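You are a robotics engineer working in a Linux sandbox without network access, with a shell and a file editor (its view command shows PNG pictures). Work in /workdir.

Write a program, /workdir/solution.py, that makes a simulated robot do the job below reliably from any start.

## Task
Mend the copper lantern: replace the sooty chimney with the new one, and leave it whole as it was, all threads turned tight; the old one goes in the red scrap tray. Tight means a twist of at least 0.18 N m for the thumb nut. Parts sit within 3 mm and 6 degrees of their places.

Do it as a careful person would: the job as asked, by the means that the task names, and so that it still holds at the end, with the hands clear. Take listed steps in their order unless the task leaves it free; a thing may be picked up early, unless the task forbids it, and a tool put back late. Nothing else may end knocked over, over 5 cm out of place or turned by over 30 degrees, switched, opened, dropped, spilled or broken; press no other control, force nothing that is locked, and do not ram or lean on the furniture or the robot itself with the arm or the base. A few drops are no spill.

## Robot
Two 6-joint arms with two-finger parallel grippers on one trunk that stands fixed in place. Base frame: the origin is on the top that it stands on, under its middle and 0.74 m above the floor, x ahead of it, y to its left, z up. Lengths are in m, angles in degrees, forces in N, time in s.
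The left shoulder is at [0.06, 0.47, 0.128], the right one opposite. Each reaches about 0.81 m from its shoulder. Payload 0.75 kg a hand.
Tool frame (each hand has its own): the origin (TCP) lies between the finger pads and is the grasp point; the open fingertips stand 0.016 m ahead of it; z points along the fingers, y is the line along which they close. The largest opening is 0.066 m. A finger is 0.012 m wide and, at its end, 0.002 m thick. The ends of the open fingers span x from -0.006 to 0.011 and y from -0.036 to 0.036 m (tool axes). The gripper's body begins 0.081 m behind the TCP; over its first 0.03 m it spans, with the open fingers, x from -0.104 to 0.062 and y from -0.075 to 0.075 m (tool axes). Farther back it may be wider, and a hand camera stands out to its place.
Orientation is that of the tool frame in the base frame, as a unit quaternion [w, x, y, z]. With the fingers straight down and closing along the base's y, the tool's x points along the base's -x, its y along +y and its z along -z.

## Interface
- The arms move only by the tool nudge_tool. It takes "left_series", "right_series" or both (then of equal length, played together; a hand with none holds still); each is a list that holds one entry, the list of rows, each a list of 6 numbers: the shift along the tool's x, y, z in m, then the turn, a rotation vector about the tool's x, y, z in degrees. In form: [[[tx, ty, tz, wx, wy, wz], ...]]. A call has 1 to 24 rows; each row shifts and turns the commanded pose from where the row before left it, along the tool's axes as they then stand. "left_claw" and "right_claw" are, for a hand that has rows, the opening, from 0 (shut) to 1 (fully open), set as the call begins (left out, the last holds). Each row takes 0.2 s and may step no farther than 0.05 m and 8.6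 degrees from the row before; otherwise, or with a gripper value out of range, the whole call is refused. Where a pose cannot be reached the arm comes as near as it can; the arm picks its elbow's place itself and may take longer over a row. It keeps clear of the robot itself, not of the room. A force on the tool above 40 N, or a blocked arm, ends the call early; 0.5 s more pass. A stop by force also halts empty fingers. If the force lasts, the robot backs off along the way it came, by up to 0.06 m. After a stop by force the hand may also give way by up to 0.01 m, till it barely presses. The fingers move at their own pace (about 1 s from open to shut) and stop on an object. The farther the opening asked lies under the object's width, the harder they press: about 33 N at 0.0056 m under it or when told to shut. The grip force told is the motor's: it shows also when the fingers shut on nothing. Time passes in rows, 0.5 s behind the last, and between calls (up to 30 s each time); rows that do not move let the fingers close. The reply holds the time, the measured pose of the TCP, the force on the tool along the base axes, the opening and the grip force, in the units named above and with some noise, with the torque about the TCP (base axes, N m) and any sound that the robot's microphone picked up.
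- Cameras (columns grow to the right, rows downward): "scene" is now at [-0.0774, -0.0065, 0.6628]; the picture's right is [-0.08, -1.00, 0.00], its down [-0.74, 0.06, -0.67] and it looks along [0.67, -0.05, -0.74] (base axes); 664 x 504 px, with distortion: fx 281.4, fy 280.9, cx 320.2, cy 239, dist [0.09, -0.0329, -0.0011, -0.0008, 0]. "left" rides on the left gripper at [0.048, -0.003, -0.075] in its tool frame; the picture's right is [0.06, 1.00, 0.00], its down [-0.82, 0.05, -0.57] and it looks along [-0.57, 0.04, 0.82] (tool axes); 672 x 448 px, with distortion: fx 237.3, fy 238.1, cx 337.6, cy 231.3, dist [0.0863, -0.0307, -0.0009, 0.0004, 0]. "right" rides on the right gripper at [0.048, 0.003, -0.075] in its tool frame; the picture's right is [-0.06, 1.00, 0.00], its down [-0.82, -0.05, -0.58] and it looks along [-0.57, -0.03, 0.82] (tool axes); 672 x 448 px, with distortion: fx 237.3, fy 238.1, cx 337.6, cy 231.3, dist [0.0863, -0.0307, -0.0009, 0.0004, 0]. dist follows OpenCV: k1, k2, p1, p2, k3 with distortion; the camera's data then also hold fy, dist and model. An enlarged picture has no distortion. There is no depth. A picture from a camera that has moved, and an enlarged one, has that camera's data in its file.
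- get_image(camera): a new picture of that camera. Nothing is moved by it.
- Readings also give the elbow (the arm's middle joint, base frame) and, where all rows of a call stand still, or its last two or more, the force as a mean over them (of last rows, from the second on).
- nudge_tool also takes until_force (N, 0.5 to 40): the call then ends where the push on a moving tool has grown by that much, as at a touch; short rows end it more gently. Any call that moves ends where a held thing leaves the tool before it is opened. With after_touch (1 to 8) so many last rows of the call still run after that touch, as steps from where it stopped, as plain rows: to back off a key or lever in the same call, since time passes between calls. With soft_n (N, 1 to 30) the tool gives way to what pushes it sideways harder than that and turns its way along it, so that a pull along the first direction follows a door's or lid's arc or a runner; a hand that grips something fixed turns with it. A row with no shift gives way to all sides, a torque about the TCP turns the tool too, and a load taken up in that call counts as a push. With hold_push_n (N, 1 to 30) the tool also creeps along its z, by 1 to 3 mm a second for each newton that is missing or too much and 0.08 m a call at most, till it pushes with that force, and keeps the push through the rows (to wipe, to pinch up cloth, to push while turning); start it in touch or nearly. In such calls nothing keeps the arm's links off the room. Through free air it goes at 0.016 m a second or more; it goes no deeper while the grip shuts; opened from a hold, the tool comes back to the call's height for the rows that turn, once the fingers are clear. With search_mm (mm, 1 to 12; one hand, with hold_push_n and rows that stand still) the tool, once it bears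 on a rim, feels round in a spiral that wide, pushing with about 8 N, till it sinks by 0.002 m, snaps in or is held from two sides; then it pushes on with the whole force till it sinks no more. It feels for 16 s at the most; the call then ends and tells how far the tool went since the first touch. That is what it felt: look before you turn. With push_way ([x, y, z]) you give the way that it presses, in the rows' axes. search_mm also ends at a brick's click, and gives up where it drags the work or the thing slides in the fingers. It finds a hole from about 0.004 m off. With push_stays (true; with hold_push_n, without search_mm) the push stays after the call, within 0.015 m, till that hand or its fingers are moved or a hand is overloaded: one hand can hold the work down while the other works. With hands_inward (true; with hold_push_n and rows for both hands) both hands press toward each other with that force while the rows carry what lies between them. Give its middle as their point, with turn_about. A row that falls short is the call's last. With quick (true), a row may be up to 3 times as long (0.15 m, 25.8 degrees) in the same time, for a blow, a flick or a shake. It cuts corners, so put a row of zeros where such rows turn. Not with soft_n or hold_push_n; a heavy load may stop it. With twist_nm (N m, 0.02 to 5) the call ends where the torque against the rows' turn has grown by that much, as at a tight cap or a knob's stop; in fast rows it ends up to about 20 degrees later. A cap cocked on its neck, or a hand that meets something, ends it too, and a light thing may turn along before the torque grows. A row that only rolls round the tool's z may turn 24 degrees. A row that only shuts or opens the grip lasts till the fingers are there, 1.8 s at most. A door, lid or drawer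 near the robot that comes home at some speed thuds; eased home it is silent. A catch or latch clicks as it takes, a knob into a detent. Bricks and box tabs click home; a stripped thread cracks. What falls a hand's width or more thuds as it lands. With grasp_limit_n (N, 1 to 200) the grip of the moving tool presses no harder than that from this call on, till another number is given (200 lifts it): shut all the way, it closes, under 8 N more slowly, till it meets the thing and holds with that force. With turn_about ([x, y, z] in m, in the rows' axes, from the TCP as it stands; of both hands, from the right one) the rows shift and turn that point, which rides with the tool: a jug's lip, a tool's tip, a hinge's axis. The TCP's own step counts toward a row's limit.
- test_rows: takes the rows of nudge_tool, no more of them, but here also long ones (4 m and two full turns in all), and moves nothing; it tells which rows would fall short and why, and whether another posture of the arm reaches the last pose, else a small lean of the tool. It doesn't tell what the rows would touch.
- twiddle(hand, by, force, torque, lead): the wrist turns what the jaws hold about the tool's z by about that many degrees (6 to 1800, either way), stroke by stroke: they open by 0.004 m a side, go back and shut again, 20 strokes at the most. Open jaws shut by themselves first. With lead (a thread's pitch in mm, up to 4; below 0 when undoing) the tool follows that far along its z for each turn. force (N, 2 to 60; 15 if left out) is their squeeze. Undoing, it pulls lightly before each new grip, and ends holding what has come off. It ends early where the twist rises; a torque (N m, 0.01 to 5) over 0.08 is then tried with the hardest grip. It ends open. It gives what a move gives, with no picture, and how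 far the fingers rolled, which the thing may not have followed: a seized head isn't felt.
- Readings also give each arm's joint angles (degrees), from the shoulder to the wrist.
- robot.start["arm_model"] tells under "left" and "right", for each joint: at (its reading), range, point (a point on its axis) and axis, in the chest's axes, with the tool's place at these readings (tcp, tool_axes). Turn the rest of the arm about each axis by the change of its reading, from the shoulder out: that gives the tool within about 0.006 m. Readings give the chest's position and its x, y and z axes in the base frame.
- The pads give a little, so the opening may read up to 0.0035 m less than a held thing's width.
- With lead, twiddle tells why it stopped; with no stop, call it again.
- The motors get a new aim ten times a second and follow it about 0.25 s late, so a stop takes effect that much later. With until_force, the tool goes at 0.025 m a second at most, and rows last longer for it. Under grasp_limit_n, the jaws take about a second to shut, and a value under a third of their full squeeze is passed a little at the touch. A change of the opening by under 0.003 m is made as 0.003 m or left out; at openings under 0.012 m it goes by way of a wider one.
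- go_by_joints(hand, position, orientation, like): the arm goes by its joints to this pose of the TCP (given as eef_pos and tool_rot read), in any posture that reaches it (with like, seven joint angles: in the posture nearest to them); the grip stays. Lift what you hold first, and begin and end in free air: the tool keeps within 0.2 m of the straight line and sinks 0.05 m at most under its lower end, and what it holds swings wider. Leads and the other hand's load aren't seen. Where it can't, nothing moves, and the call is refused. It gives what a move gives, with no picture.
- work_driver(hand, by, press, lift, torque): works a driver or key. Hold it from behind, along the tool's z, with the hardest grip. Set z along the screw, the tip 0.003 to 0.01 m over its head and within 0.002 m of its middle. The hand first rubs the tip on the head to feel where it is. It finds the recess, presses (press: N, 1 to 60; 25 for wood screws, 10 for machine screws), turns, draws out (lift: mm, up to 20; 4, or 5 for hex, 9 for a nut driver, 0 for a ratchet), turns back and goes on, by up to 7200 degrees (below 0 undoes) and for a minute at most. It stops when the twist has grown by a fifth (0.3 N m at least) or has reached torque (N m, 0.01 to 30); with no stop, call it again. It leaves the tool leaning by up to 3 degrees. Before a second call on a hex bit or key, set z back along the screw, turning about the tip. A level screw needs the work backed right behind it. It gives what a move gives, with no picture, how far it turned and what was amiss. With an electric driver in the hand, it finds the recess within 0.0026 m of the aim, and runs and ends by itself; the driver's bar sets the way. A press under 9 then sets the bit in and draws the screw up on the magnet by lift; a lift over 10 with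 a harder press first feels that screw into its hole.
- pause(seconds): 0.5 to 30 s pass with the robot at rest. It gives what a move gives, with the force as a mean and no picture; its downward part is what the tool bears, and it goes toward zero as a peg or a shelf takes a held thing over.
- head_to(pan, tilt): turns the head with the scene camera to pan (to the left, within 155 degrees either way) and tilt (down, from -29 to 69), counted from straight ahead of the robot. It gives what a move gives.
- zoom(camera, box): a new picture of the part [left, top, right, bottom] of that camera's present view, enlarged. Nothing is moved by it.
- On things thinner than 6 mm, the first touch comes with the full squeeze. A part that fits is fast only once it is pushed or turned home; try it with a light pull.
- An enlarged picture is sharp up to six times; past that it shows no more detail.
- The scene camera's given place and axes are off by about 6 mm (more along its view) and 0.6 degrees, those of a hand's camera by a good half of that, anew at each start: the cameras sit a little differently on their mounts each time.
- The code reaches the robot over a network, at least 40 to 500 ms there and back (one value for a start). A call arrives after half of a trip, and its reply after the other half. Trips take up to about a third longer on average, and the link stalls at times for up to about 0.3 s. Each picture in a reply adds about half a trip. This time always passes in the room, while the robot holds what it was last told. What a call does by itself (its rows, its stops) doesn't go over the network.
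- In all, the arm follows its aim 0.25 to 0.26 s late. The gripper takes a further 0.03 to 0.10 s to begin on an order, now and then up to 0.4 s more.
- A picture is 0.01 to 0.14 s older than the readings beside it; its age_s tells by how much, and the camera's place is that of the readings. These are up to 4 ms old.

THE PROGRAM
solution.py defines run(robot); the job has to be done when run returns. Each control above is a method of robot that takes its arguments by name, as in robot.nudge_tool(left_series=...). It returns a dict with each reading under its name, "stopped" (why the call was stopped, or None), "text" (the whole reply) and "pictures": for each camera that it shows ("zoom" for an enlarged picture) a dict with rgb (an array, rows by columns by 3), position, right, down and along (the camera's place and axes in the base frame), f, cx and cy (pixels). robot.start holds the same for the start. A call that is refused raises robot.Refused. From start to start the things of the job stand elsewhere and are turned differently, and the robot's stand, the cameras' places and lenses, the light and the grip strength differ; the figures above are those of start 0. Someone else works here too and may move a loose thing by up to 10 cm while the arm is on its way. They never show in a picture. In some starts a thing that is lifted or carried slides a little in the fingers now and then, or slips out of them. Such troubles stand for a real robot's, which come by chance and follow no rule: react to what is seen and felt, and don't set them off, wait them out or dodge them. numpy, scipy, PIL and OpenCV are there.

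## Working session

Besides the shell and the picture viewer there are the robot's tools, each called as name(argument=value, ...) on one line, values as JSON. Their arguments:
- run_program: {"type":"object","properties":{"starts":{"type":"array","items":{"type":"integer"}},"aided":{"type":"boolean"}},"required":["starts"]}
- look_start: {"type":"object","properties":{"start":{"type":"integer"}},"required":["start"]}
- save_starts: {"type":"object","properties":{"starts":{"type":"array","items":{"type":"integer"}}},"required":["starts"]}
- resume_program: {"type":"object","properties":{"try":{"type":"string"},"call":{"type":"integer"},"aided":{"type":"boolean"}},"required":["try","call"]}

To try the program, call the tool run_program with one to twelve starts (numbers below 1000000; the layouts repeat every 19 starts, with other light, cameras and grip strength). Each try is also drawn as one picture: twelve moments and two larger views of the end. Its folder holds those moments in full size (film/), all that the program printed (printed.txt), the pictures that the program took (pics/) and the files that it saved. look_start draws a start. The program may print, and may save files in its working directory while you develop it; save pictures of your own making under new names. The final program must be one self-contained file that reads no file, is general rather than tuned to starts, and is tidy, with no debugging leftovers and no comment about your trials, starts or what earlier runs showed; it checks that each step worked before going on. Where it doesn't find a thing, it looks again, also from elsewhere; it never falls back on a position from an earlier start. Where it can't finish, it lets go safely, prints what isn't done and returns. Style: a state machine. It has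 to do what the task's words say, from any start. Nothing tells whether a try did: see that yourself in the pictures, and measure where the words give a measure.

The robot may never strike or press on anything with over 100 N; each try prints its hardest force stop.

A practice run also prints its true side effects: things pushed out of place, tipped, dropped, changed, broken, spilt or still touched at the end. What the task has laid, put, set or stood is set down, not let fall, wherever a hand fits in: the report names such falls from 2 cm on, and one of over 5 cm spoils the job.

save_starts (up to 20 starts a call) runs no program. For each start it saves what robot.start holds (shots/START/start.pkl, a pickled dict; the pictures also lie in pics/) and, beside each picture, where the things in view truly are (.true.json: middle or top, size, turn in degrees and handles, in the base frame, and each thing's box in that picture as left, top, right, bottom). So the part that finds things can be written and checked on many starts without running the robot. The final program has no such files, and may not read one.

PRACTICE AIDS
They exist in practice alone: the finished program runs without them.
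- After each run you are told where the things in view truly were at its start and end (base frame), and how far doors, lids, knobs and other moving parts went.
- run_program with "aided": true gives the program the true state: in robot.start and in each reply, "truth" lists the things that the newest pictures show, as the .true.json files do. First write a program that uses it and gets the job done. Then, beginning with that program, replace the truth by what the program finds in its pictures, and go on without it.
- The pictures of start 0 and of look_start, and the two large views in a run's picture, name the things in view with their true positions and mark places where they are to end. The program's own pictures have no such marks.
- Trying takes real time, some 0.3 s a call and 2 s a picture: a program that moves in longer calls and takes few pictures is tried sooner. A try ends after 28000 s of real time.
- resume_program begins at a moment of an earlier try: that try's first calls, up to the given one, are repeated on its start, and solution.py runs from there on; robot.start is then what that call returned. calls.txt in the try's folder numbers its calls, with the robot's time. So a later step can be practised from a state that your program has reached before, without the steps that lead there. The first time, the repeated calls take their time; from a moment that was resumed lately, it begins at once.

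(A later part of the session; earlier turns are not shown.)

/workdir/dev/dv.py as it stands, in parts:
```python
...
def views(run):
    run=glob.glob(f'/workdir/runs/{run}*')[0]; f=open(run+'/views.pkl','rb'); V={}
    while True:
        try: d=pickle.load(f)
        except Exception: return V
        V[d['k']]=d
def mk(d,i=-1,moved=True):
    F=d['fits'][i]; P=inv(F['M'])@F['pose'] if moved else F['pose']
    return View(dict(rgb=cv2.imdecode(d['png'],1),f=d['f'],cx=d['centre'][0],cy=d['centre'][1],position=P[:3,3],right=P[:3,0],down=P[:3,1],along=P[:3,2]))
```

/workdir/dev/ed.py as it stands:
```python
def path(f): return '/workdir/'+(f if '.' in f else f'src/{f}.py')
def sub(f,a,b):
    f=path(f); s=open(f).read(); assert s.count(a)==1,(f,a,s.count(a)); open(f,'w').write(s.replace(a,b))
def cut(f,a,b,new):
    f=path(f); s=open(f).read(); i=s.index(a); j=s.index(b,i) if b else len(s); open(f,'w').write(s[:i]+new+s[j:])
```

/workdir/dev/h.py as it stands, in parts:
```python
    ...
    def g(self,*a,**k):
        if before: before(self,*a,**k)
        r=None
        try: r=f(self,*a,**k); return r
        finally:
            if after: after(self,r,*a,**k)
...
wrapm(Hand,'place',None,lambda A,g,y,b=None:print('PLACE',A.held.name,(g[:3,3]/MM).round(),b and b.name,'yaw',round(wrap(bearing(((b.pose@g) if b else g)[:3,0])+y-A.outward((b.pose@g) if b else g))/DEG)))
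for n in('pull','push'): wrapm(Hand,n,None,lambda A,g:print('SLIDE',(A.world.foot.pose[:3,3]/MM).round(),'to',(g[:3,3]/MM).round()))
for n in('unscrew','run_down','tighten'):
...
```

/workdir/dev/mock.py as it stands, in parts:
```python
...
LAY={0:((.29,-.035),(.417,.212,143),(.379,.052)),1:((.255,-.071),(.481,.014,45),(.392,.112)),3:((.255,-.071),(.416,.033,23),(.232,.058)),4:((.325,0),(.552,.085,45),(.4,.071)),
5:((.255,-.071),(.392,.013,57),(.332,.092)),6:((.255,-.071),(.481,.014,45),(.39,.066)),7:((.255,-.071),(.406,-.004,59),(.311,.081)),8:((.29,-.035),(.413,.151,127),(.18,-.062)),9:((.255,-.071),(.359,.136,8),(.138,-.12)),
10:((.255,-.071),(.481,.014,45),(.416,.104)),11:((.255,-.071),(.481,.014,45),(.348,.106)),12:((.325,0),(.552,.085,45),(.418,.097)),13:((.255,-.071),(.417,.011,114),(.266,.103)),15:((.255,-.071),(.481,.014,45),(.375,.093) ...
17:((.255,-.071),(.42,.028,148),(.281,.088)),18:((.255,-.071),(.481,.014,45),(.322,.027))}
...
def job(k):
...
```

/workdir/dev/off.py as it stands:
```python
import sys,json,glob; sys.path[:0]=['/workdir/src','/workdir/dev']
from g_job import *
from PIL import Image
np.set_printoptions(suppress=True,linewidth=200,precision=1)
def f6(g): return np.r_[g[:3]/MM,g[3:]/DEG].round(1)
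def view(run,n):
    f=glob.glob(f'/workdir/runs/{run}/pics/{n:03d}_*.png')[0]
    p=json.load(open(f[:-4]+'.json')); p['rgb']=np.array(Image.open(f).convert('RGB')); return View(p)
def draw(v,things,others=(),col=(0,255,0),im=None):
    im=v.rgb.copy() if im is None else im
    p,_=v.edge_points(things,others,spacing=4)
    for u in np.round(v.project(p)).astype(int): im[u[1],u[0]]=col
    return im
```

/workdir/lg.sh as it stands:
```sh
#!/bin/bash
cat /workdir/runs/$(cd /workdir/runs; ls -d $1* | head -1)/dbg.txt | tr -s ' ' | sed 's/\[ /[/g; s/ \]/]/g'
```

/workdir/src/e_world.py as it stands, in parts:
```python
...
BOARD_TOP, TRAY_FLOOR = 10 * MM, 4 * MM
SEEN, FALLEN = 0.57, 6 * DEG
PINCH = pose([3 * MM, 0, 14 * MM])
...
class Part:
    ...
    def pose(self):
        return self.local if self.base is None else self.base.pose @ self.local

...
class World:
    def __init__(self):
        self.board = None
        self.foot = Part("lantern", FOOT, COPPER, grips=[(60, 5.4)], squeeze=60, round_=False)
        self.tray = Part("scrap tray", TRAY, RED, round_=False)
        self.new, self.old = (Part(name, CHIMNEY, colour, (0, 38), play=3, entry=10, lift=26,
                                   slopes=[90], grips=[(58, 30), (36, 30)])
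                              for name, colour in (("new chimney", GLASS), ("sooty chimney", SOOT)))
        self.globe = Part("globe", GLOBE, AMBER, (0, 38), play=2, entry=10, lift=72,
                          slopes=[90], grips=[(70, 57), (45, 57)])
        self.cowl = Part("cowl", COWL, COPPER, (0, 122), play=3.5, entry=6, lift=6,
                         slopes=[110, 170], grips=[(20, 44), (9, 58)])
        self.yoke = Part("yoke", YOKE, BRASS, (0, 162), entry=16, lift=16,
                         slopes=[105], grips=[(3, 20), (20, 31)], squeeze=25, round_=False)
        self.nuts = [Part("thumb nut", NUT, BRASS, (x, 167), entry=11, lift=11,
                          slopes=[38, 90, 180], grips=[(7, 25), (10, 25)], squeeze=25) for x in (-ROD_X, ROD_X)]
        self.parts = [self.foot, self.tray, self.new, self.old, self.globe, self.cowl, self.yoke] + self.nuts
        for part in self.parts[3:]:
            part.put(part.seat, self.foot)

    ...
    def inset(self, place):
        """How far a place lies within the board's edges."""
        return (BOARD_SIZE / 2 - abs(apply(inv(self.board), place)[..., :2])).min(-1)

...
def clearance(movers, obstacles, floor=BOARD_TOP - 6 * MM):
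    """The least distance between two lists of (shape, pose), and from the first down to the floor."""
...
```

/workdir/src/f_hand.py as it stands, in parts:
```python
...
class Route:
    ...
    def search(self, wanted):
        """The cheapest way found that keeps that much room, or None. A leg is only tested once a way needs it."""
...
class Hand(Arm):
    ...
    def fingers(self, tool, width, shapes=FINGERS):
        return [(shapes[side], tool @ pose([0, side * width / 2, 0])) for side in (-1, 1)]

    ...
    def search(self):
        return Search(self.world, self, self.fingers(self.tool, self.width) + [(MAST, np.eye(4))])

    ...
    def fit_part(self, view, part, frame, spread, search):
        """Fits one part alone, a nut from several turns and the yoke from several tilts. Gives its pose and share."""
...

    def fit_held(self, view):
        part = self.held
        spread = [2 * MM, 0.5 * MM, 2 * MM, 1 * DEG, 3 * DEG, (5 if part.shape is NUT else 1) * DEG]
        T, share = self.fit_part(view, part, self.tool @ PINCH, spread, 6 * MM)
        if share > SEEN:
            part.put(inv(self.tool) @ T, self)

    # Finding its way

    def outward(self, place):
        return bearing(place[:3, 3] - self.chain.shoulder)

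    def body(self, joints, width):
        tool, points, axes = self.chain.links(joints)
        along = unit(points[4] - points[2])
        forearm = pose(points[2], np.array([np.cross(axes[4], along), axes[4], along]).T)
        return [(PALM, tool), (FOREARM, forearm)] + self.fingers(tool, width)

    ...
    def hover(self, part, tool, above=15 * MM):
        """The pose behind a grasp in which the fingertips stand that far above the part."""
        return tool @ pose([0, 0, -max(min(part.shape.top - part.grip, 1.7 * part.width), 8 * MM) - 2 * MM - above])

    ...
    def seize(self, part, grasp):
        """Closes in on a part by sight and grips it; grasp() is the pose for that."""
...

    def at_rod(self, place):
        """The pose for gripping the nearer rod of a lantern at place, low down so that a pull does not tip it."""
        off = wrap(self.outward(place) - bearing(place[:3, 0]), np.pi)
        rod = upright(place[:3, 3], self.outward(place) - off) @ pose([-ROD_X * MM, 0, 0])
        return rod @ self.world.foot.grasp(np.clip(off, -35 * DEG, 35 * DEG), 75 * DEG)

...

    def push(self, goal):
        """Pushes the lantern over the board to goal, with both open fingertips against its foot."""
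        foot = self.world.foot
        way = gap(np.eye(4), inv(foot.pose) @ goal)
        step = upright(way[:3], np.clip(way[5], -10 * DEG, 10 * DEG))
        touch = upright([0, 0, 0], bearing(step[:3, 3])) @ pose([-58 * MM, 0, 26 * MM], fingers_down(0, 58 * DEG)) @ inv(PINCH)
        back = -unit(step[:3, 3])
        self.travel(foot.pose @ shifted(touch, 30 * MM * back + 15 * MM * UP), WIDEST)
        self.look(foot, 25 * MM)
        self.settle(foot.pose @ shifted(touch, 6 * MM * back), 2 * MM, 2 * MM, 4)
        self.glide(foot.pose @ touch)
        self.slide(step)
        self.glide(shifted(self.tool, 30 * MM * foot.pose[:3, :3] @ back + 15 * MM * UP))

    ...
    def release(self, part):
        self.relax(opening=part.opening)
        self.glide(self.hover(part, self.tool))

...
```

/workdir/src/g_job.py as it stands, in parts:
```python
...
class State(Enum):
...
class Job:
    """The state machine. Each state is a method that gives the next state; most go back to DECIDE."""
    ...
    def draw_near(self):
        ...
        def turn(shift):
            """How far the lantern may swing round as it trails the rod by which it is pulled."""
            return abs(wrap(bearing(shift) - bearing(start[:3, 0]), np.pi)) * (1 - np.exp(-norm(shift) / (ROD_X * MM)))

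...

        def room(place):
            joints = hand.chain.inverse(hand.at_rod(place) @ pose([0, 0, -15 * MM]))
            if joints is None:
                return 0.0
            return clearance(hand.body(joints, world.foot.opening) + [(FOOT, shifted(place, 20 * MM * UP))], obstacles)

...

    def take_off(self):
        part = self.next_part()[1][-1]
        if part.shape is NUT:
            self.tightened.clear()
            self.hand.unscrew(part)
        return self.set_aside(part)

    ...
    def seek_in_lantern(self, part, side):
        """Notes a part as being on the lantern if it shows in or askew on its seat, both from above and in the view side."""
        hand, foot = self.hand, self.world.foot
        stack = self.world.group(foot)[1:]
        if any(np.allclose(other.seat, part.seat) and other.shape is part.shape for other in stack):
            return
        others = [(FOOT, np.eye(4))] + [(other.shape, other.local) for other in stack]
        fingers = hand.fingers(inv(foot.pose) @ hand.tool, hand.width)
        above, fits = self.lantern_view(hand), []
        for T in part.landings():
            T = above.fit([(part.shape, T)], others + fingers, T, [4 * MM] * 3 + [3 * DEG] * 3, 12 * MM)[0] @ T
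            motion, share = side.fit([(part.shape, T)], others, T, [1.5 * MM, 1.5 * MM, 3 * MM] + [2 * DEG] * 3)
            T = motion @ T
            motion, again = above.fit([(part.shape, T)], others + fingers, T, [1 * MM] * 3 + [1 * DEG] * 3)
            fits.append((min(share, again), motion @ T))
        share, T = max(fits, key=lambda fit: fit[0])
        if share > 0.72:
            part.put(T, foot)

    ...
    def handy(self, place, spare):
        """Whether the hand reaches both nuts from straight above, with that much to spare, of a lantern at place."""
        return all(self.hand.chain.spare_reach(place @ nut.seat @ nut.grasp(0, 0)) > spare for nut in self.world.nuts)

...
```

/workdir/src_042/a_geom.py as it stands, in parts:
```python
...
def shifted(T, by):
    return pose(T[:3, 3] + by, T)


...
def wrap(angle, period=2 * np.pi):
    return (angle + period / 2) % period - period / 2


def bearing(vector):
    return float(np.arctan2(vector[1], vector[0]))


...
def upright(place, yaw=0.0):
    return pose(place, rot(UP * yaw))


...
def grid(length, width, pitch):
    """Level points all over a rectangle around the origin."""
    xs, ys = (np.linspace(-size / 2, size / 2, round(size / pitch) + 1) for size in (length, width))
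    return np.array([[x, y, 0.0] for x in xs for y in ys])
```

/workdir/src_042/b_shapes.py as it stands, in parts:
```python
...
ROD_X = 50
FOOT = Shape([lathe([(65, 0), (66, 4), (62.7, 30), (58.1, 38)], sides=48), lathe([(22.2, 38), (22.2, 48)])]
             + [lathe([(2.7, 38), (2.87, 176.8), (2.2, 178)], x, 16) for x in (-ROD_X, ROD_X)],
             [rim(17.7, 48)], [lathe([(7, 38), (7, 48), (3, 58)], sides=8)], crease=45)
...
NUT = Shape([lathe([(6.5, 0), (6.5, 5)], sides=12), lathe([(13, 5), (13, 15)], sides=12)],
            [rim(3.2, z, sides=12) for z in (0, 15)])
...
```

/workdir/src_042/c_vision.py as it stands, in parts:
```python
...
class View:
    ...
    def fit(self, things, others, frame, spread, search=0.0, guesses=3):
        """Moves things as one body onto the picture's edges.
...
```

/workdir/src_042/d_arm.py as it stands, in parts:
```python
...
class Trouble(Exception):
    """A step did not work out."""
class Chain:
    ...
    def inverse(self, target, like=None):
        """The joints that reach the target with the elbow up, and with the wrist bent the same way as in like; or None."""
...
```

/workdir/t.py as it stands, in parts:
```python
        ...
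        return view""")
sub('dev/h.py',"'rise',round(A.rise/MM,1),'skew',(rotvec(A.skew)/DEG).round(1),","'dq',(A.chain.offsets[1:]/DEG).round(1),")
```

```bash
cd /workdir; for d in runs/043*; do n=$(basename $d); echo "== $n: $(./lg.sh $n | grep -E '^(GREMLIN|[A-Z_]+: |Assert|GATHER|SHAKE|MISSES)' | grep -v 'gremlin' | sed -E 's/thumb nut/nut/; s/ chimney//; s/\.( |\])/\1/g; s/  +/ /g; s/GREMLIN/G/; s/ tilt [01] / /; s/ yaw.*//; s/ w 0.*//; s/AssertionError: //' | tr '\n' ';')"; done
```

```text
== 043_start140: G cowl [1 0 8];G sooty [-0 -0 14];G globe [0 -0 12];G globe [-1 -0 73];G cowl [1 1 11];G yoke [2 -4 27];enough;
== 043_start141: DRAW_NEAR: there is no room for the hand;G cowl [1 -0 9];G new [0 -1 20];G yoke [1 -0 28];PUT_ON: the nut is not where it was;G nut [-1 -1 13];enough;
== 043_start142: G sooty [-1 1 35];G globe [-0 -1 76];G yoke [2 -6 25] tilt 4;G nut [0 0 15];RECOVER: stopped in row 4 (right hand): the held thing left the tool; the commanded pose is now the measured one;enough;
== 043_start143: G nut [-3 -2 20];G globe [0 -1 15];UNLOAD: the globe does not touch down where it should;UNLOAD: stopped in row 14 (right hand): the held thing left the tool; the commanded pose is now the measured one;GATHER globe lean 35;PUT_ON: stopped in row 4 (right hand): the held thing left the tool; the commanded pose is now the measured one;G new [-1 -1 13];RECOVER: stopped in row 7 (right hand): the held thing left the tool; the commanded pose is now the measured one;G globe [-0 0 77];G yoke [4 -1 25];G nut [-1 1 15];enough;
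== 043_start144: G nut [-0 -0 13];G yoke [4 -4 24];PUT_ON: stopped in row 13 (right hand): the held thing left the tool; the commanded pose is now the measured one;G nut [-0 1 14];enough;
== 043_start145: G yoke [-2 -1 19];GATHER yoke lean 7;GATHER yoke lean 32;MISSES globe;G globe [-1 1 75];G yoke [2 -4 28] tilt 2;enough;
== 043_start146: G sooty [-1 0 12];G new [0 -1 14];G cowl [-0 -1 8];G yoke [3 -1 26];G nut [1 0 15];enough;
== 043_start147: G nut [-2 -1 17];G globe [1 -1 78];G new [-1 -1 13];G globe [2 0 86];G yoke [2 -3 25];enough;
== 043_start148: G yoke [3 1 24];G globe [0 0 76];G yoke [5 -4 27];G nut [-0 1 15];PUT_ON: stopped in row 4 (right hand): the held thing left the tool; the commanded pose is now the measured one;enough;
== 043_start149: G yoke [-1 0 19];G new [-0 0 13];PUT_ON: stopped in row 5 (right hand): the held thing left the tool; the commanded pose is now the measured one;PUT_ON: the globe is not where it was;G cowl [1 1 8];G cowl [0 0 10];G yoke [2 -3 25];PUT_ON: stopped in row 16 (right hand): the held thing left the tool; the commanded pose is now the measured one;G nut [1 -0 15];RECOVER: stopped in row 1 (right hand): the held thing left the tool; the commanded pose is now the measured one;enough;
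== 043_start150: G globe [-1 1 23];G yoke [3 -3 25];GATHER yoke lean 32;G nut [0 -1 13];enough;
== 043_start151: G yoke [3 -1 23] tilt 2;G new [-2 -3 42];GATHER new lean 26;G yoke [1 -2 27];enough;
```

```bash
cd /workdir; ./lg.sh 043_start141 | grep -n -B14 -A22 "no room for the hand" | cut -c1-170; echo ......; ./lg.sh 043_start141 | grep -B8 -A6 "nut is not where" | cut -c1-170
```

```text
21- true [290 -35 100] t0
22- look lantern [309.2 -46.4 10.] 40.7 dq [-0. -0.1 -4.4 -2.2 0.]
23- fit 5 704 0.91 [-0. -0.1 0.1 -0.1 0. -0.]
24- fit 5 513 0.92 [-0. 0. -0.1 0. 0. 0.]
25- true [290 -35 100] t0
26- look lantern [309.3 -46.2 10.] 40.6 dq [-0. -0.1 -4.4 -2.2 0.]
27- #16 30.5 r sweep/spoil 8 [166. -156.4 247.] lag [-0. 1.3 0.1 -0.2 -0.2 0.4] F [2.5 5.9 3.] Tz 0.06 w 66.0
28- travel 0.1 s
29- fit 6 253 0.98 [-0.7 0.2 3.1 -0.2 -0. 4.3]
30-FIND hand o6 new chimney True [202 -75 46] t0 true [180 -62 46] t0
31-KEEP 18
32-===== DRAW_NEAR 30.5 cpu 13
33-SLIDE [309. -46. 10.] to [294. -101. 10.]
34- travel 0.0 s
35:DRAW_NEAR: there is no room for the hand
36-===== recover 30.5
37- #21 35.7 r relax/spoil 2 [165.4 -157.3 247.3] lag [0. 1. 0.8 -0. -0.1 0.] F [-0.3 0.6 -1.7] Tz 0.01 w 66.0
38- #22 37.0 r glide/spoil 3 [165.2 -157.6 249.7] lag [-0.2 0.3 1.4 0. -0.2 0.] F [-1. -2.9 -2.9] Tz 0.05 w 66.0
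39-===== survey 37.0
40- #23 40.6 r sweep/spoil 15 [276.7 -470.6 365.] lag [0. 0.9 0.9 0. -0. -0.2] F [0.3 1. -3.7] Tz -0.08 w 66.0
41- travel 0.0 s
42- fit 7 742 0.89 [0.3 0.5 0. -0.3 0.2 -1.6]
43-FIND head o7 lantern True [309 -46 99] t0 true
44- fit 8 379 0.86 [-3. -0.5 0. 0.1 -0.5 -0.]
45-FIND head o8 scrap tray True [433 141 22] t0 true
46- fit 9 134 0.88 [-5.3 1.8 9.7 -0.5 -0.3 2.]
47-FIND head o9 new chimney True [195 -71 46] t0 true [180 -62 46] t0
48- #29 54.4 r sweep/spoil 19 [298. -63.9 239.] lag [-0.3 0.3 1.5 0.1 -0.5 0.2] F [-5.3 -8.3 -5.] Tz -0.05 w 66.0
49- travel 0.1 s
50- fit 10 520 0.88 [-0.4 -0.8 0.7 -0.2 0.1 -4.4]
51- fit 10 375 0.88 [-0. 0.1 -0.1 0. 0. 0.]
52- true [290 -35 100] t0
53- look lantern [309.4 -45.7 10.] 40.9 dq [0. -0.1 -4.3 -2.4 -0.2]
54- fit 11 686 0.9 [0.1 -0.3 0.1 -0.1 0. -0.1]
55- fit 11 505 0.91 [-0. 0. -0.1 0. 0. 0.]
56- true [290 -35 100] t0
57- look lantern [309.6 -45.6 10.] 40.8 dq [0. -0.1 -4.3 -2.5 -0.2]
......
===== PUT_ON 1342.4 cpu 237
PICK thumb nut [130. -166. 10.] yaw 4 lean 0
 #896 1351.7 r sweep/spoil 8 [101.6 -170. 271.] lag [-0.5 1. 0.6 0.2 -0.8 -0.8] F [2.1 5.5 2.3] Tz 0.09 w 37.6
 #897 1354.1 r sweep/spoil 9 [130.9 -162. 57.9] lag [0.1 0.4 0. 0.3 0.1 -0.] F [0.4 0.2 2.7] Tz -0.02 w 37.6
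 travel 3.3 s
 fit 174 169 0.0 [0.2 2.5 0.1 -0. 0. 0.]
 true [156 -194 17] t0 [261 -77 100] t0
 look thumb nut [130.4 -166.1 10.] -9.0 dq [-0.2 0.2 -4.4 -2.8 -3.1]
PUT_ON: the thumb nut is not where it was
===== recover 1354.1
 #900 1356.8 r relax/spoil 2 [131.2 -162.4 58.3] lag [-0. 1. 0.8 -0. -0.1 0.] F [1.1 -0.5 -2.3] Tz 0.02 w 37.6
 #901 1358.9 r glide/spoil 7 [130.4 -159.3 101.3] lag [-0. 1.2 0.9 -0. 0.1 0.3] F [0.6 -0.1 -2.8] Tz -0.05 w 37.6
===== survey 1358.9
 #902 1361.7 r sweep/spoil 4 [129.6 -158.8 151.8] lag [0.1 1.4 0.8 -0. 0.3 0.3] F [0. -0.7 -3.7] Tz -0.07 w 37.6
 #903 1365.5 r sweep/spoil 16 [276.1 -470.8 361.4] lag [-0. 0.3 1.4 0.1 -0.1 -0.4] F [-1.5 0.6 -4.6] Tz -0.01 w 37.6
```

```bash
cd /workdir; ./lg.sh 043_start143 | awk '/^GREMLIN globe/&&!d{f=1} f{print} /^GATHER/{if(f){f=0;d=1}}' | grep -v "      fit" | cut -c1-150 | head -70; echo .....;  ./lg.sh 043_start149 | grep -B24 -A14 "globe is not where" | grep -v "      fit"| cut -c1-170
```

```text
GREMLIN globe [0. -1. 15.] tilt 0 yaw 0
 #369 564.8 r relax/spoil 3 [265.2 -75.3 149.] lag [0.1 1.2 0.4 0. 0.1 0.2] F [0.5 -0.1 -0.9] Tz 0.02 w 62.0
 #370 566.4 r relax/spoil 5 [265.7 -75.5 149.1] lag [0. 1.3 0.4 -0.2 0.1 0.3] F [0. -0.5 1.7] Tz -0.06 w 56.6
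TAKE_OFF: gremlin 2
===== recover 566.4
 #372 571.1 r glide/spoil 15 [265.6 -75.9 248.5] lag [-0. -0. 2.1 0. -0.8 0.2] F [-3.5 -8.4 -6.7] Tz 0.03 w 56.6
===== survey 571.1
 #373 576.1 r sweep/spoil 18 [276.2 -469.2 367.9] lag [0.5 0.9 -0.2 -0.1 0.3 0.3] F [3.8 0.8 2.4] Tz -0.06 w 56.2
 travel 0.8 s
 fit 73 522 0.8 [0.6 -0.2 0. 0.1 0.4 1.]
FIND head o73 lantern True [264 -77 99] t0 true
 fit 74 449 0.81 [-2. -1.2 0. 0. -0.8 -0.1]
FIND head o74 scrap tray True [495 10 22] t0 true
 fit 75 153 0.9 [-10.5 -3.8 11.2 0.1 -0.6 1.]
FIND head o75 new chimney True [420 98 46] t0 true [416 104 46] t0
 fit 76 206 0.93 [-10.4 -0.5 6.9 -0. -0.2 0.]
FIND head o76 cowl True [418 -154 30] t0 true [410 -149 30] t0
 fit 77 197 0.98 [-3.2 0.9 6. -0.1 -0.2 0.2]
FIND head o77 yoke True [219 -276 28] t0 true [210 -271 27] t0
 fit 78 91 0.96 [-3.7 0.7 2.9 36.3 3.7 0.1]
FIND head o78 thumb nut True [122 -166 18] t0 true [114 -160 18] t0 [338 -224 18] t0
 fit 79 75 0.94 [-4.2 -1.5 1.8 -1.1 -1.3 -0.9]
FIND head o79 thumb nut True [349 -230 18] t0 true [114 -160 18] t0 [338 -224 18] t0
PLACE globe [19. -210. 10.] None yaw 0
 #382 596.1 r sweep/spoil 18 [69.4 -199. 157.6] lag [-0.4 0.2 -0.2 -0. 0.4 -0.1] F [0.5 1.1 1.1] Tz 0.0 w 55.8
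 #383 597.8 r sweep/spoil 5 [20.7 -206.6 109.7] lag [-0.7 0.1 -0.3 -0.2 0.5 -0.3] F [2. -0.5 11.5] Tz 0.06 w 55.8
 travel 1.0 s
 #385 599.2 r creep/spoil 2 [20.3 -205.7 109.6] lag [-0.9 -0.2 -0.4 -0.4 0.4 -0.2] F [3. -1.3 13.6] Tz -0.06 w 55.8
 #386 600.3 r creep/spoil 2 [20.5 -205.7 109.4] lag [-0.9 -0.2 -0.4 -0.4 0.5 0.] F [3.6 -1.7 13.9] Tz 0.03 w 55.4
 #387 601.4 r creep/spoil 2 [20.5 -205.7 109.3] lag [-0.9 -0.2 -0.5 -0.4 0.5 0.] F [3.5 -1.6 14.6] Tz 0.01 w 55.4
UNLOAD: the globe does not touch down where it should
===== recover 601.4
 #389 606.4 r glide/spoil 17 [20.3 -207.2 226.4] lag [0. 1.1 1. -0. 0.2 0.2] F [-0.2 0. -5.3] Tz -0.05 w 55.4
===== survey 606.4
 #390 608.7 r sweep/spoil 4 [68.1 -198.8 231.4] lag [0.7 0.2 1.3 -0.1 -0.2 0.5] F [-0.9 -4.2 -4.7] Tz -0.06 w 55.4
 #391 613.0 r sweep/spoil 18 [277.4 -469.9 364.5] lag [0.5 0.8 0.8 -0. -0. 0.] F [-1.2 0.2 -6.1] Tz 0.03 w 55.4
 travel 0.8 s
 fit 80 406 0.39 [-0.1 -0.8 -7.3 0.3 -0.6 0.4]
 fit 81 523 0.81 [0.6 -0.2 0. 0.2 0.4 12.]
FIND head o81 lantern True [264 -77 99] t0 true
 fit 82 449 0.82 [-1. -1.6 0. 0. -0.8 -0.]
FIND head o82 scrap tray True [495 10 22] t0 true
 fit 83 153 0.9 [-10.4 -3.8 11.2 0.1 -0.6 0.7]
FIND head o83 new chimney True [420 98 46] t0 true [416 104 46] t0
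 fit 84 206 0.93 [-10. -0.4 6.7 -0. -0.2 -0.]
FIND head o84 cowl True [418 -154 30] t0 true [410 -149 30] t0
 fit 85 197 0.98 [-3.2 1.5 5.9 -0.1 -0.2 -0.]
FIND head o85 yoke True [219 -276 28] t0 true [210 -271 27] t0
 fit 86 94 0.96 [-4.9 -0.3 3. -23. 28.5 0.1]
FIND head o86 thumb nut True [122 -166 18] t0 true [114 -160 18] t0 [338 -224 18] t0
 fit 87 75 0.94 [-4.1 -0.1 1.7 -1. -1.4 -0.8]
FIND head o87 thumb nut True [349 -230 18] t0 true [114 -160 18] t0 [338 -224 18] t0
PLACE globe [19. -210. 10.] None yaw 0
 #400 632.0 r sweep/spoil 18 [149.1 -211.5 195.9] lag [0. 0. 0. 0. 0. 0.] F [1. -0.3 1.7] Tz -0.04 w 31.6 heard: thud stopped in row 14 (right hand): 
 travel 1.0 s
UNLOAD: stopped in row 14 (right hand): the held thing left the tool; the commanded pose is now the measured one
===== recover 632.0
 #402 634.0 r relax/spoil 2 [149.1 -212.7 197.7] lag [0. 0.8 0.9 0. 0.2 -0.] F [-0.8 1.3 -2.3] Tz -0.05 w 29.6
 #403 636.1 r glide/spoil 7 [149.9 -211.9 239.6] lag [0.2 0.3 0.9 -0.1 0.1 0.1] F [-1.6 -4.2 -2.7] Tz -0.04 w 29.6
===== survey 636.1
 #404 639.8 r sweep/spoil 15 [280.2 -469.9 359.3] lag [0.4 0.5 1.4 -0.1 -0.5 -0.3] F [0.1 0.6 -3.7] Tz 0.05 w 29.6
 travel 0.0 s
 fit 88 522 0.8 [0.6 -0.2 0. 0.2 0.4 12.]
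FIND head o88 lantern True [264 -77 99] t0 true
 fit 89 449 0.81 [-1.5 -0.7 0. 0. -0.8 0.]
FIND head o89 scrap tray True [495 10 22] t0 true
 fit 90 153 0.91 [-10.6 -2.4 11.1 0.1 -0.6 0.8]
FIND head o90 new chimney True [420 98 46] t0 true [416 104 46] t0
 fit 91 335 0.89 [-2.2 0.5 6.4 0.2 2.3 -5.7]
FIND head o91 globe True [117 -312 45] t90 true [109 -305 39] t90
.....
FIND head o123 thumb nut True [333 -227 18] t0 true [121 -169 18] t0 [330 -226 18] t0
 #580 970.5 r sweep/spoil 19 [259. -71.4 239.9] lag [-0.4 0.5 0.6 0.1 0.4 0.1] F [-2.6 -5.9 -3.7] Tz -0.02 w 30.0
 travel 0.0 s
 fit 124 497 0.84 [0.8 0.1 0.5 -0.2 0. 2.8]
 fit 124 406 0.86 [-0.2 -0.3 -0.4 0.2 -0.2 -0.]
 true [255 -71 100] t0
 look lantern [256.6 -71.6 10.] 45.1 dq [-0.2 0.3 0.1 -1. 4.4]
 fit 125 626 0.83 [0.2 0.2 0.3 -0.3 0.2 -0.1]
 fit 125 509 0.84 [-0.2 -0.4 -0.5 0.2 -0.2 0.1]
 true [255 -71 100] t0
 look lantern [256.9 -71.4 10.] 45.0 dq [-0.2 0.3 0.1 -1.1 4.5]
 #584 976.6 r sweep/spoil 13 [42.6 -289. 247.4] lag [-0.4 0.4 0.1 0.1 0.2 -0.2] F [0.7 3.4 3.3] Tz 0.01 w 30.0
 travel 0.1 s
 fit 126 182 0.4 [0.6 -6.3 1.5 1.7 3.4 -0.3]
 fit 127 322 0.91 [-4.6 1.5 0.4 -0.1 -0. -0.]
FIND hand o127 globe True [33 -198 55] t0 true [30 -196 55] t0
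KEEP 586
===== PUT_ON 976.6 cpu 173
PICK globe [33. -198. 10.] yaw -1 lean 0
 #588 985.4 r sweep/spoil 7 [31.8 -194.8 127.8] lag [-0.2 0.1 0.2 -0. -0. -0.3] F [0.2 0.1 1.9] Tz 0.1 w 66.1
 travel 0.0 s
 fit 128 353 0.1 [15.9 -12.3 1.5 0.4 0.1 -3.8]
 true [77 -251 55] t0 [255 -71 100] t0
 look globe [32.8 -197.8 10.] 85.2 dq [-0.2 0.3 -0. -1.1 4.5]
PUT_ON: the globe is not where it was
===== recover 985.4
 #591 988.2 r relax/spoil 2 [32.2 -194.8 128.1] lag [0. 0.9 0.9 -0.1 -0.1 -0.] F [0.5 0.8 -3.6] Tz 0.02 w 66.1
 #592 990.5 r glide/spoil 7 [31.1 -194. 172.3] lag [-0.1 1.1 1. -0. -0. 0.1] F [0.4 1. -2.9] Tz 0.01 w 66.1
===== survey 990.5
 #593 994.7 r sweep/spoil 17 [278.3 -470.4 361.9] lag [0.3 0.8 1.1 -0.1 -0.1 0.2] F [0.2 1.4 -2.5] Tz -0.09 w 66.1
 travel 0.0 s
 fit 129 529 0.83 [0.2 -0.1 -0. 0.1 0.1 6.2]
FIND head o129 lantern True [257 -71 99] t0 true
 fit 130 389 0.77 [1.3 -0.4 -0. -0.1 0.3 0.]
FIND head o130 scrap tray True [482 14 22] t0 true
 fit 131 106 0.89 [-2. 0.3 -2. 0. -1.1 3.7]
FIND head o131 sooty chimney True [475 -8 50] t0 true [474 -8 50] t0
 fit 132 311 0.88 [-1.3 -1.2 -0.7 0. -0. -0.]
FIND head o132 globe True [80 -252 55] t0 true [77 -251 55] t0
```

```bash
cd /workdir; cat dev/mock.py; python - <<'E'
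import re,glob,numpy as np,subprocess
# how far held parts were measured to have shifted between looks of one carry
out=[]
for f in sorted(glob.glob('/workdir/runs/0[34]*/dbg.txt')):
    last=None
    for l in open(f):
        if l.startswith(('PICK','GATHER','GREMLIN')): last=None
        m=re.search(r'held \[([^\]]*)\] \[([^\]]*)\]',l)
        if m:
            v=np.array(m[1].split()+m[2].split(),float)
            if last is not None: out.append((np.abs(v-last),f.split('/')[3]))
            last=v
d=np.array([o[0] for o in out]); print(len(d)); print(np.percentile(d,[50,90,99,99.9,100],axis=0).round(1))
E
```

```text
"""Kinematic mock: no pictures; the world model is taken as true. Tests planning and control flow."""
import sys,pickle,time; sys.path[:0]=['/workdir/src','/workdir/dev']
import h
from h import *
LAY={0:((.29,-.035),(.417,.212,143),(.379,.052)),1:((.255,-.071),(.481,.014,45),(.392,.112)),3:((.255,-.071),(.416,.033,23),(.232,.058)),4:((.325,0),(.552,.085,45),(.4,.071)),
5:((.255,-.071),(.392,.013,57),(.332,.092)),6:((.255,-.071),(.481,.014,45),(.39,.066)),7:((.255,-.071),(.406,-.004,59),(.311,.081)),8:((.29,-.035),(.413,.151,127),(.18,-.062)),9:((.255,-.071),(.359,.136,8),(.138,-.12)),
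10:((.255,-.071),(.481,.014,45),(.416,.104)),11:((.255,-.071),(.481,.014,45),(.348,.106)),12:((.325,0),(.552,.085,45),(.418,.097)),13:((.255,-.071),(.417,.011,114),(.266,.103)),15:((.255,-.071),(.481,.014,45),(.375,.093)),
17:((.255,-.071),(.42,.028,148),(.281,.088)),18:((.255,-.071),(.481,.014,45),(.322,.027))}
class Mock:
    class Refused(Exception): pass
    def __init__(s): s.start=pickle.load(open('/workdir/shots/7/start.pkl','rb')); s.n=0
    def __getattr__(s,n): return lambda **k:dict(s.start,stopped=None,text='')
def send(A,aims,opening=None,**o):
    for a,b in zip([A.aim]+list(aims),aims): assert abs(a-b).max()<30*DEG,(a/DEG,b/DEG)
    if min(abs(a[4]) for a in aims)<6*DEG: print('STRAIGHT',(aims[-1]/DEG).round())
    P=[A.motors.forward(j) for j in [A.aim]+list(aims)]
    for a,b in zip(P,P[1:]):
        d=inv(a)@b; r=rotvec(d)/DEG
        assert norm(d[:3,3])<.05 and (norm(r)<8.6 or (norm(r[:2])<.05 and abs(r[2])<24)),(d[:3,3],r)
    A.aim=aims[-1]; e=A.aim+USUAL_SAG-A.joints; j=A.joints+np.sign(e)*np.maximum(abs(e)-np.radians([.3,.55,.3,.1,.1,.3]),0); r=A.chain.forward(j); W=A.world; A.robot.n+=1
    if A.held:
        p=A.held; T=r@p.local; z=.01
        if p is not W.foot and norm((inv(W.foot.pose@p.seat)@T)[:2,3])<.004: z=.01+p.seat[2,3]+(THREAD if p.shape is NUT else 0)
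        if apply(T,p.shape.points)[:,2].min()<z-.001 and r[2,3]<A.read[2,3]: j,r=A.joints,A.read
    A.joints,A.read=j,r; A.torque=np.zeros(3)
    if opening: A.width=opening
def jump(A,j):
    if norm(j-A.joints)>1e-6: print('JUMP',(A.joints/DEG).round(),(j/DEG).round())
    A.aim=j; A.sag=USUAL_SAG.copy(); A.joints=j+USUAL_SAG*.5; A.read=A.chain.forward(A.joints)
def shut(A,p,f): A.width=p.width
tn=Hand.turn_nut
def turn_nut(A,nut,a,firm=False):
    tn(A,nut,a,firm); A.torque[2]=.5*(A.above_seat(nut)<1e-5); return A.torque[2]
Arm.send=send; Hand.shut=shut; Hand.turn_nut=turn_nut; Arm.jump=jump; Hand.calibrate=Hand.look=Hand.fit_held=Hand.picture=lambda *a,**k:1
Hand.fit_part=lambda A,v,p,*a:(p.pose,1)
import g_job
def job(k):
    f,t,n=LAY[k]; F=upright([*f,.01],45*DEG); g_job.find_board=lambda v:F@pose([0,-.04,0]); J=Job(Mock()); W=J.world
    T={W.foot:F,W.tray:upright([*t[:2],.01],t[2]*DEG),W.new:upright([*n,.01])}
    class Se:
        def __init__(s,*a): pass
        def misses(s,p): T.update({q:q.pose for q in W.parts if q.known}); return False
        def find(s,p,*a): p.put(T[p]); return True
    sv=J.survey
    def survey(): T.update({q:q.pose for q in W.parts if q.known}); return sv()
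    J.survey=survey
    import f_hand; f_hand.Search=g_job.Search=Se; return J
def gauge(J):
    J.park(J.hand); y=J.world.yoke; J.g=getattr(J,'g',0)+1
    y.put(y.seat@pose([0,0,.001],rot([0,{1:.07,2:-.07}.get(J.g,0),0])),J.world.foot)
Job.gauge_yoke=gauge
887
[[0.1 0.  0.1 0.2 0.1]
 [1.1 0.2 0.8 1.7 0.4]
 [2.6 0.5 1.6 5.2 0.7]
 [3.7 1.2 3.7 9.  0.9]
 [4.3 1.4 6.6 9.6 1.1]]
```

```bash
cd /workdir; python - <<'E'
import sys; sys.path[:0]=['/workdir/dev']
from off import *
import dv,re
# first fit of each picture with a held part: how would slid guesses score?
SH={k:v for k,v in globals().items() if isinstance(v,Shape)}; SH['FINGERS[-1]']=FINGERS[-1]; SH['FINGERS[1]']=FINGERS[1]
res={}
for run in ('043_start143','043_start140','043_start147'):
  for k,d in dv.views(run).items():
    for i,F in enumerate(d['fits']):
        if abs(F['spread'][1]-0.5*MM)<1e-9 and abs(F['spread'][0]-2*MM)<1e-9:
            v=dv.mk(d,i,False); n,T=F['things'][0]; others=[(SH[a],U) for a,U in F['others']]
            s=[v.fit([(SH[n],shifted(T,-z*MM*UP))],others,F['frame'],F['spread'],6*MM) for z in (0,7,14)]
            res.setdefault(n,[]).append([x[1] for x in s])
            if s[0][1]<.65: print(run,k,n,[(round(x[1],2),f6(gap(F['frame'],x[0]@F['frame']))[:3]) for x in s])
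for n,r in res.items(): print(n,len(r),np.percentile(r,[0,50,100],axis=0).T*100)
E
```

```text
043_start143 80 GLOBE [(0.39, array([-0.1, -0.8, -7.3])), (0.88, array([-0. ,  0.9, -9.2])), (0.88, array([-0.1,  1.1, -2.2]))]
043_start140 110 GLOBE [(0.48, array([-0.5, -0.4, -7.2])), (0.89, array([ 0.3,  0.9, -6.4])), (0.89, array([0.3, 1. , 0.6]))]
NUT 32 [[92.19 96.61 99.17]
 [91.89 96.21 98.85]
 [38.68 52.26 98.16]]
YOKE 23 [[87.63 93.38 95.94]
 [66.41 89.37 94.95]
 [63.07 84.85 94.89]]
COWL 17 [[85.94 90.65 92.49]
 [85.94 90.61 92.08]
 [42.45 55.55 88.04]]
GLOBE 12 [[38.59 89.55 93.2 ]
 [52.23 68.45 89.38]
 [57.23 72.44 89.46]]
CHIMNEY 26 [[78.81 91.69 95.54]
 [60.25 91.37 95.76]
 [27.51 56.98 86.91]]
```

```bash
cd /workdir; python - <<'E'
import sys; sys.path[:0]=['/workdir/dev']
from ed import *
cut('f_hand','    def fit_held(','    # Finding its way','''    def fit_held(self, view):
        """Measures how the held part sits, also if it has slid down between the fingers."""
        part, noted, fits = self.held, self.held.pose, []
        spread = [2 * MM, 0.5 * MM, 2 * MM, 1 * DEG, 3 * DEG, (5 if part.shape is NUT else 1) * DEG]
        for slide in (0, 7, 14):
            part.put(inv(self.tool) @ shifted(noted, -slide * MM * UP), self)
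            T, share = self.fit_part(view, part, self.tool @ PINCH, spread, 6 * MM)
            fits.append((T, share - (PLAIN - SEEN) * (slide > 0)))
            if share > PLAIN:
                break
        T, share = max(fits, key=lambda fit: fit[1])
        part.put(inv(self.tool) @ (T if share > SEEN else noted), self)

''')
sub('e_world','SEEN, FALLEN = 0.57, 6 * DEG','SEEN, PLAIN, FALLEN = 0.57, 0.73, 6 * DEG')
sub('g_job','if share > 0.72:','if share > PLAIN:')
cut('f_hand','    def at_rod(','    def push(','''    def rod_grasps(self):
        """Poses on the lantern for gripping its nearer rod, low down so that a pull does not tip it; the straightest first."""
        foot = self.world.foot
        outward = self.outward(foot.pose) - bearing(foot.pose[:3, 0])
        off = wrap(outward, np.pi)
        rod = upright([0, 0, 0], outward - off) @ pose([-ROD_X * MM, 0, 0])
        return [rod @ foot.grasp(yaw, 75 * DEG) for yaw in sorted(np.radians(range(-35, 36, 5)), key=lambda yaw: abs(yaw - off))]

    def pull(self, goal, grasp):
        """Draws the lantern, which is too heavy to lift, over the board to goal."""
        foot = self.world.foot
        step = inv(foot.pose) @ goal
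        self.seize(foot, lambda: foot.pose @ grasp)
        self.slide(step)
        self.release(foot)

''')
cut('g_job','        def room(place):','    def take_off(','''        def room(tool):
            joints = hand.chain.inverse(tool)
            return 0.0 if joints is None else clearance(hand.body(joints, world.foot.opening), obstacles)

        def roomy(place, least):
            return min(room(place @ grasp @ pose([0, 0, -15 * MM])), clearance([(FOOT, shifted(place, 20 * MM * UP))], obstacles)) > least

        def free(shift):
            return (turn(shift) < 24 * DEG and self.handy(shifted(start, shift), 46 * MM) and world.inset(start[:3, 3] + shift) > 85 * MM
                    and all(roomy(shifted(start, share * shift), (4 + 9 * share) * MM) for share in (1, 0.75, 0.5, 0.25)))

        grasp = max(hand.rod_grasps(), key=lambda T: min(room(start @ T), room(hand.hover(world.foot, start @ T)), 12 * MM))
        shift = next(filter(free, sorted(grid(0.3, 0.3, 5 * MM), key=cost)), None)
        if shift is None:
            raise Trouble("the lantern cannot be brought within reach")
        if self.home is None:
            self.home = start
        hand.pull(shifted(start, shift), grasp)
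        return State.SURVEY

''')
sub('dev/h.py',"lambda A,g:print('SLIDE',(A.world.foot.pose[:3,3]/MM).round(),'to',(g[:3,3]/MM).round())","lambda A,g,*a:print('SLIDE',(A.world.foot.pose[:3,3]/MM).round(),'to',(g[:3,3]/MM).round(),*[round(bearing(T[:3,2])/DEG) for T in a])")
sub('dev/mock.py',"Job.gauge_yoke=gauge","Job.gauge_yoke=gauge; Job.lantern_view=Job.seek_in_lantern=lambda *a:None")
E
cat > dev/mkp.py <<'E'
"""draw_near on the mock with the new chimney at many places"""
import sys; sys.path[:0]=['/workdir/dev']
from mock import *
import io
rng=np.random.default_rng(0)
cases=[LAY[k] for k in(0,4,8,12)]
for f,t in(((.29,-.035),(.413,.151,127)),((.325,0),(.552,.085,45))):
    for a in range(120,260,20):
        for r in(.105,.135): cases.append((f,t,tuple(np.add(f,r*np.array([np.cos(a*DEG),np.sin(a*DEG)])).round(3))))
for c in cases:
    LAY[99]=c; J=job(99); so=sys.stdout; sys.stdout=b=io.StringIO(); e=''
    def stop(): raise AssertionError('ok')
    J.take_off=stop
    try: J.run()
    except AssertionError as x: e=str(x)
    sys.stdout=so; L=b.getvalue().split('\n')
    print(c[0],np.round(np.subtract(c[2],c[0])/MM),round(bearing(np.subtract(c[2],c[0]))/DEG)%360,e,*dict.fromkeys(l for l in L if l.startswith(('SLIDE','DRAW'))),flush=True)
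E
time python dev/mkp.py; rm -f *.st
```

```text
(0.29, -0.035) [89. 87.] 44 ok SLIDE [290. -35.  10.] to [240. -70.  10.] 15
(0.325, 0) [75. 71.] 43 ok SLIDE [325.   0.  10.] to [260. -80.  10.] 15
(0.29, -0.035) [-110.  -27.] 194 ok SLIDE [290. -35.  10.] to [270. -95.  10.] 35
(0.325, 0) [93. 97.] 46 ok SLIDE [325.   0.  10.] to [260. -80.  10.] 15
(0.29, -0.035) [-52.  91.] 120 ok SLIDE [290. -35.  10.] to [250. -75.  10.] 15
(0.29, -0.035) [-68. 117.] 120 ok SLIDE [290. -35.  10.] to [250. -75.  10.] 15
(0.29, -0.035) [-80.  67.] 140 ok SLIDE [290. -35.  10.] to [250. -75.  10.] 15
(0.29, -0.035) [-103.   87.] 140 ok SLIDE [290. -35.  10.] to [250. -75.  10.] 15
(0.29, -0.035) [-99.  36.] 160 ok SLIDE [290. -35.  10.] to [250. -75.  10.] 15
(0.29, -0.035) [-127.   46.] 160 ok SLIDE [290. -35.  10.] to [250. -75.  10.] 15
(0.29, -0.035) [-105.    0.] 180 ok SLIDE [290. -35.  10.] to [270. -85.  10.] 20
(0.29, -0.035) [-135.    0.] 180 ok SLIDE [290. -35.  10.] to [250. -75.  10.] 15
(0.29, -0.035) [-99. -36.] 200  DRAW_NEAR: the lantern cannot be brought within reach
(0.29, -0.035) [-127.  -46.] 200  SLIDE [290. -35.  10.] to [260. -80.  10.] 25 DRAW_NEAR: there is no room for the hand
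(0.29, -0.035) [-80. -67.] 220 too many troubles DRAW_NEAR: the lantern cannot be brought within reach
(0.29, -0.035) [-103.  -87.] 220 too many troubles DRAW_NEAR: the lantern cannot be brought within reach
(0.29, -0.035) [-53. -91.] 240 too many troubles DRAW_NEAR: the lantern cannot be brought within reach
(0.29, -0.035) [ -68. -117.] 240 too many troubles DRAW_NEAR: the lantern cannot be brought within reach
(0.325, 0) [-53.  91.] 120 ok SLIDE [325.   0.  10.] to [260. -80.  10.] 15
(0.325, 0) [-67. 117.] 120 ok SLIDE [325.   0.  10.] to [260. -80.  10.] 15
(0.325, 0) [-80.  67.] 140 ok SLIDE [325.   0.  10.] to [260. -80.  10.] 15
(0.325, 0) [-103.   87.] 140 ok SLIDE [325.   0.  10.] to [260. -80.  10.] 15
(0.325, 0) [-99.  36.] 160 ok SLIDE [325.   0.  10.] to [260. -80.  10.] 15
(0.325, 0) [-127.   46.] 160 ok SLIDE [325.   0.  10.] to [260. -80.  10.] 15
(0.325, 0) [-105.    0.] 180 ok SLIDE [325.   0.  10.] to [275. -90.  10.] 20
(0.325, 0) [-135.    0.] 180 ok SLIDE [325.   0.  10.] to [260. -80.  10.] 15
(0.325, 0) [-99. -36.] 200 too many troubles DRAW_NEAR: the lantern cannot be brought within reach
(0.325, 0) [-127.  -46.] 200 too many troubles SLIDE [325.   0.  10.] to [280. -95.  10.] 25 DRAW_NEAR: there is no room for the hand
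(0.325, 0) [-80. -67.] 220 too many troubles DRAW_NEAR: the lantern cannot be brought within reach
(0.325, 0) [-103.  -87.] 220 too many troubles DRAW_NEAR: the lantern cannot be brought within reach
(0.325, 0) [-53. -91.] 240 too many troubles DRAW_NEAR: the lantern cannot be brought within reach
(0.325, 0) [ -68. -117.] 240 too many troubles DRAW_NEAR: the lantern cannot be brought within reach
real	2m38.228s
user	2m38.246s
sys	0m0.404s
```

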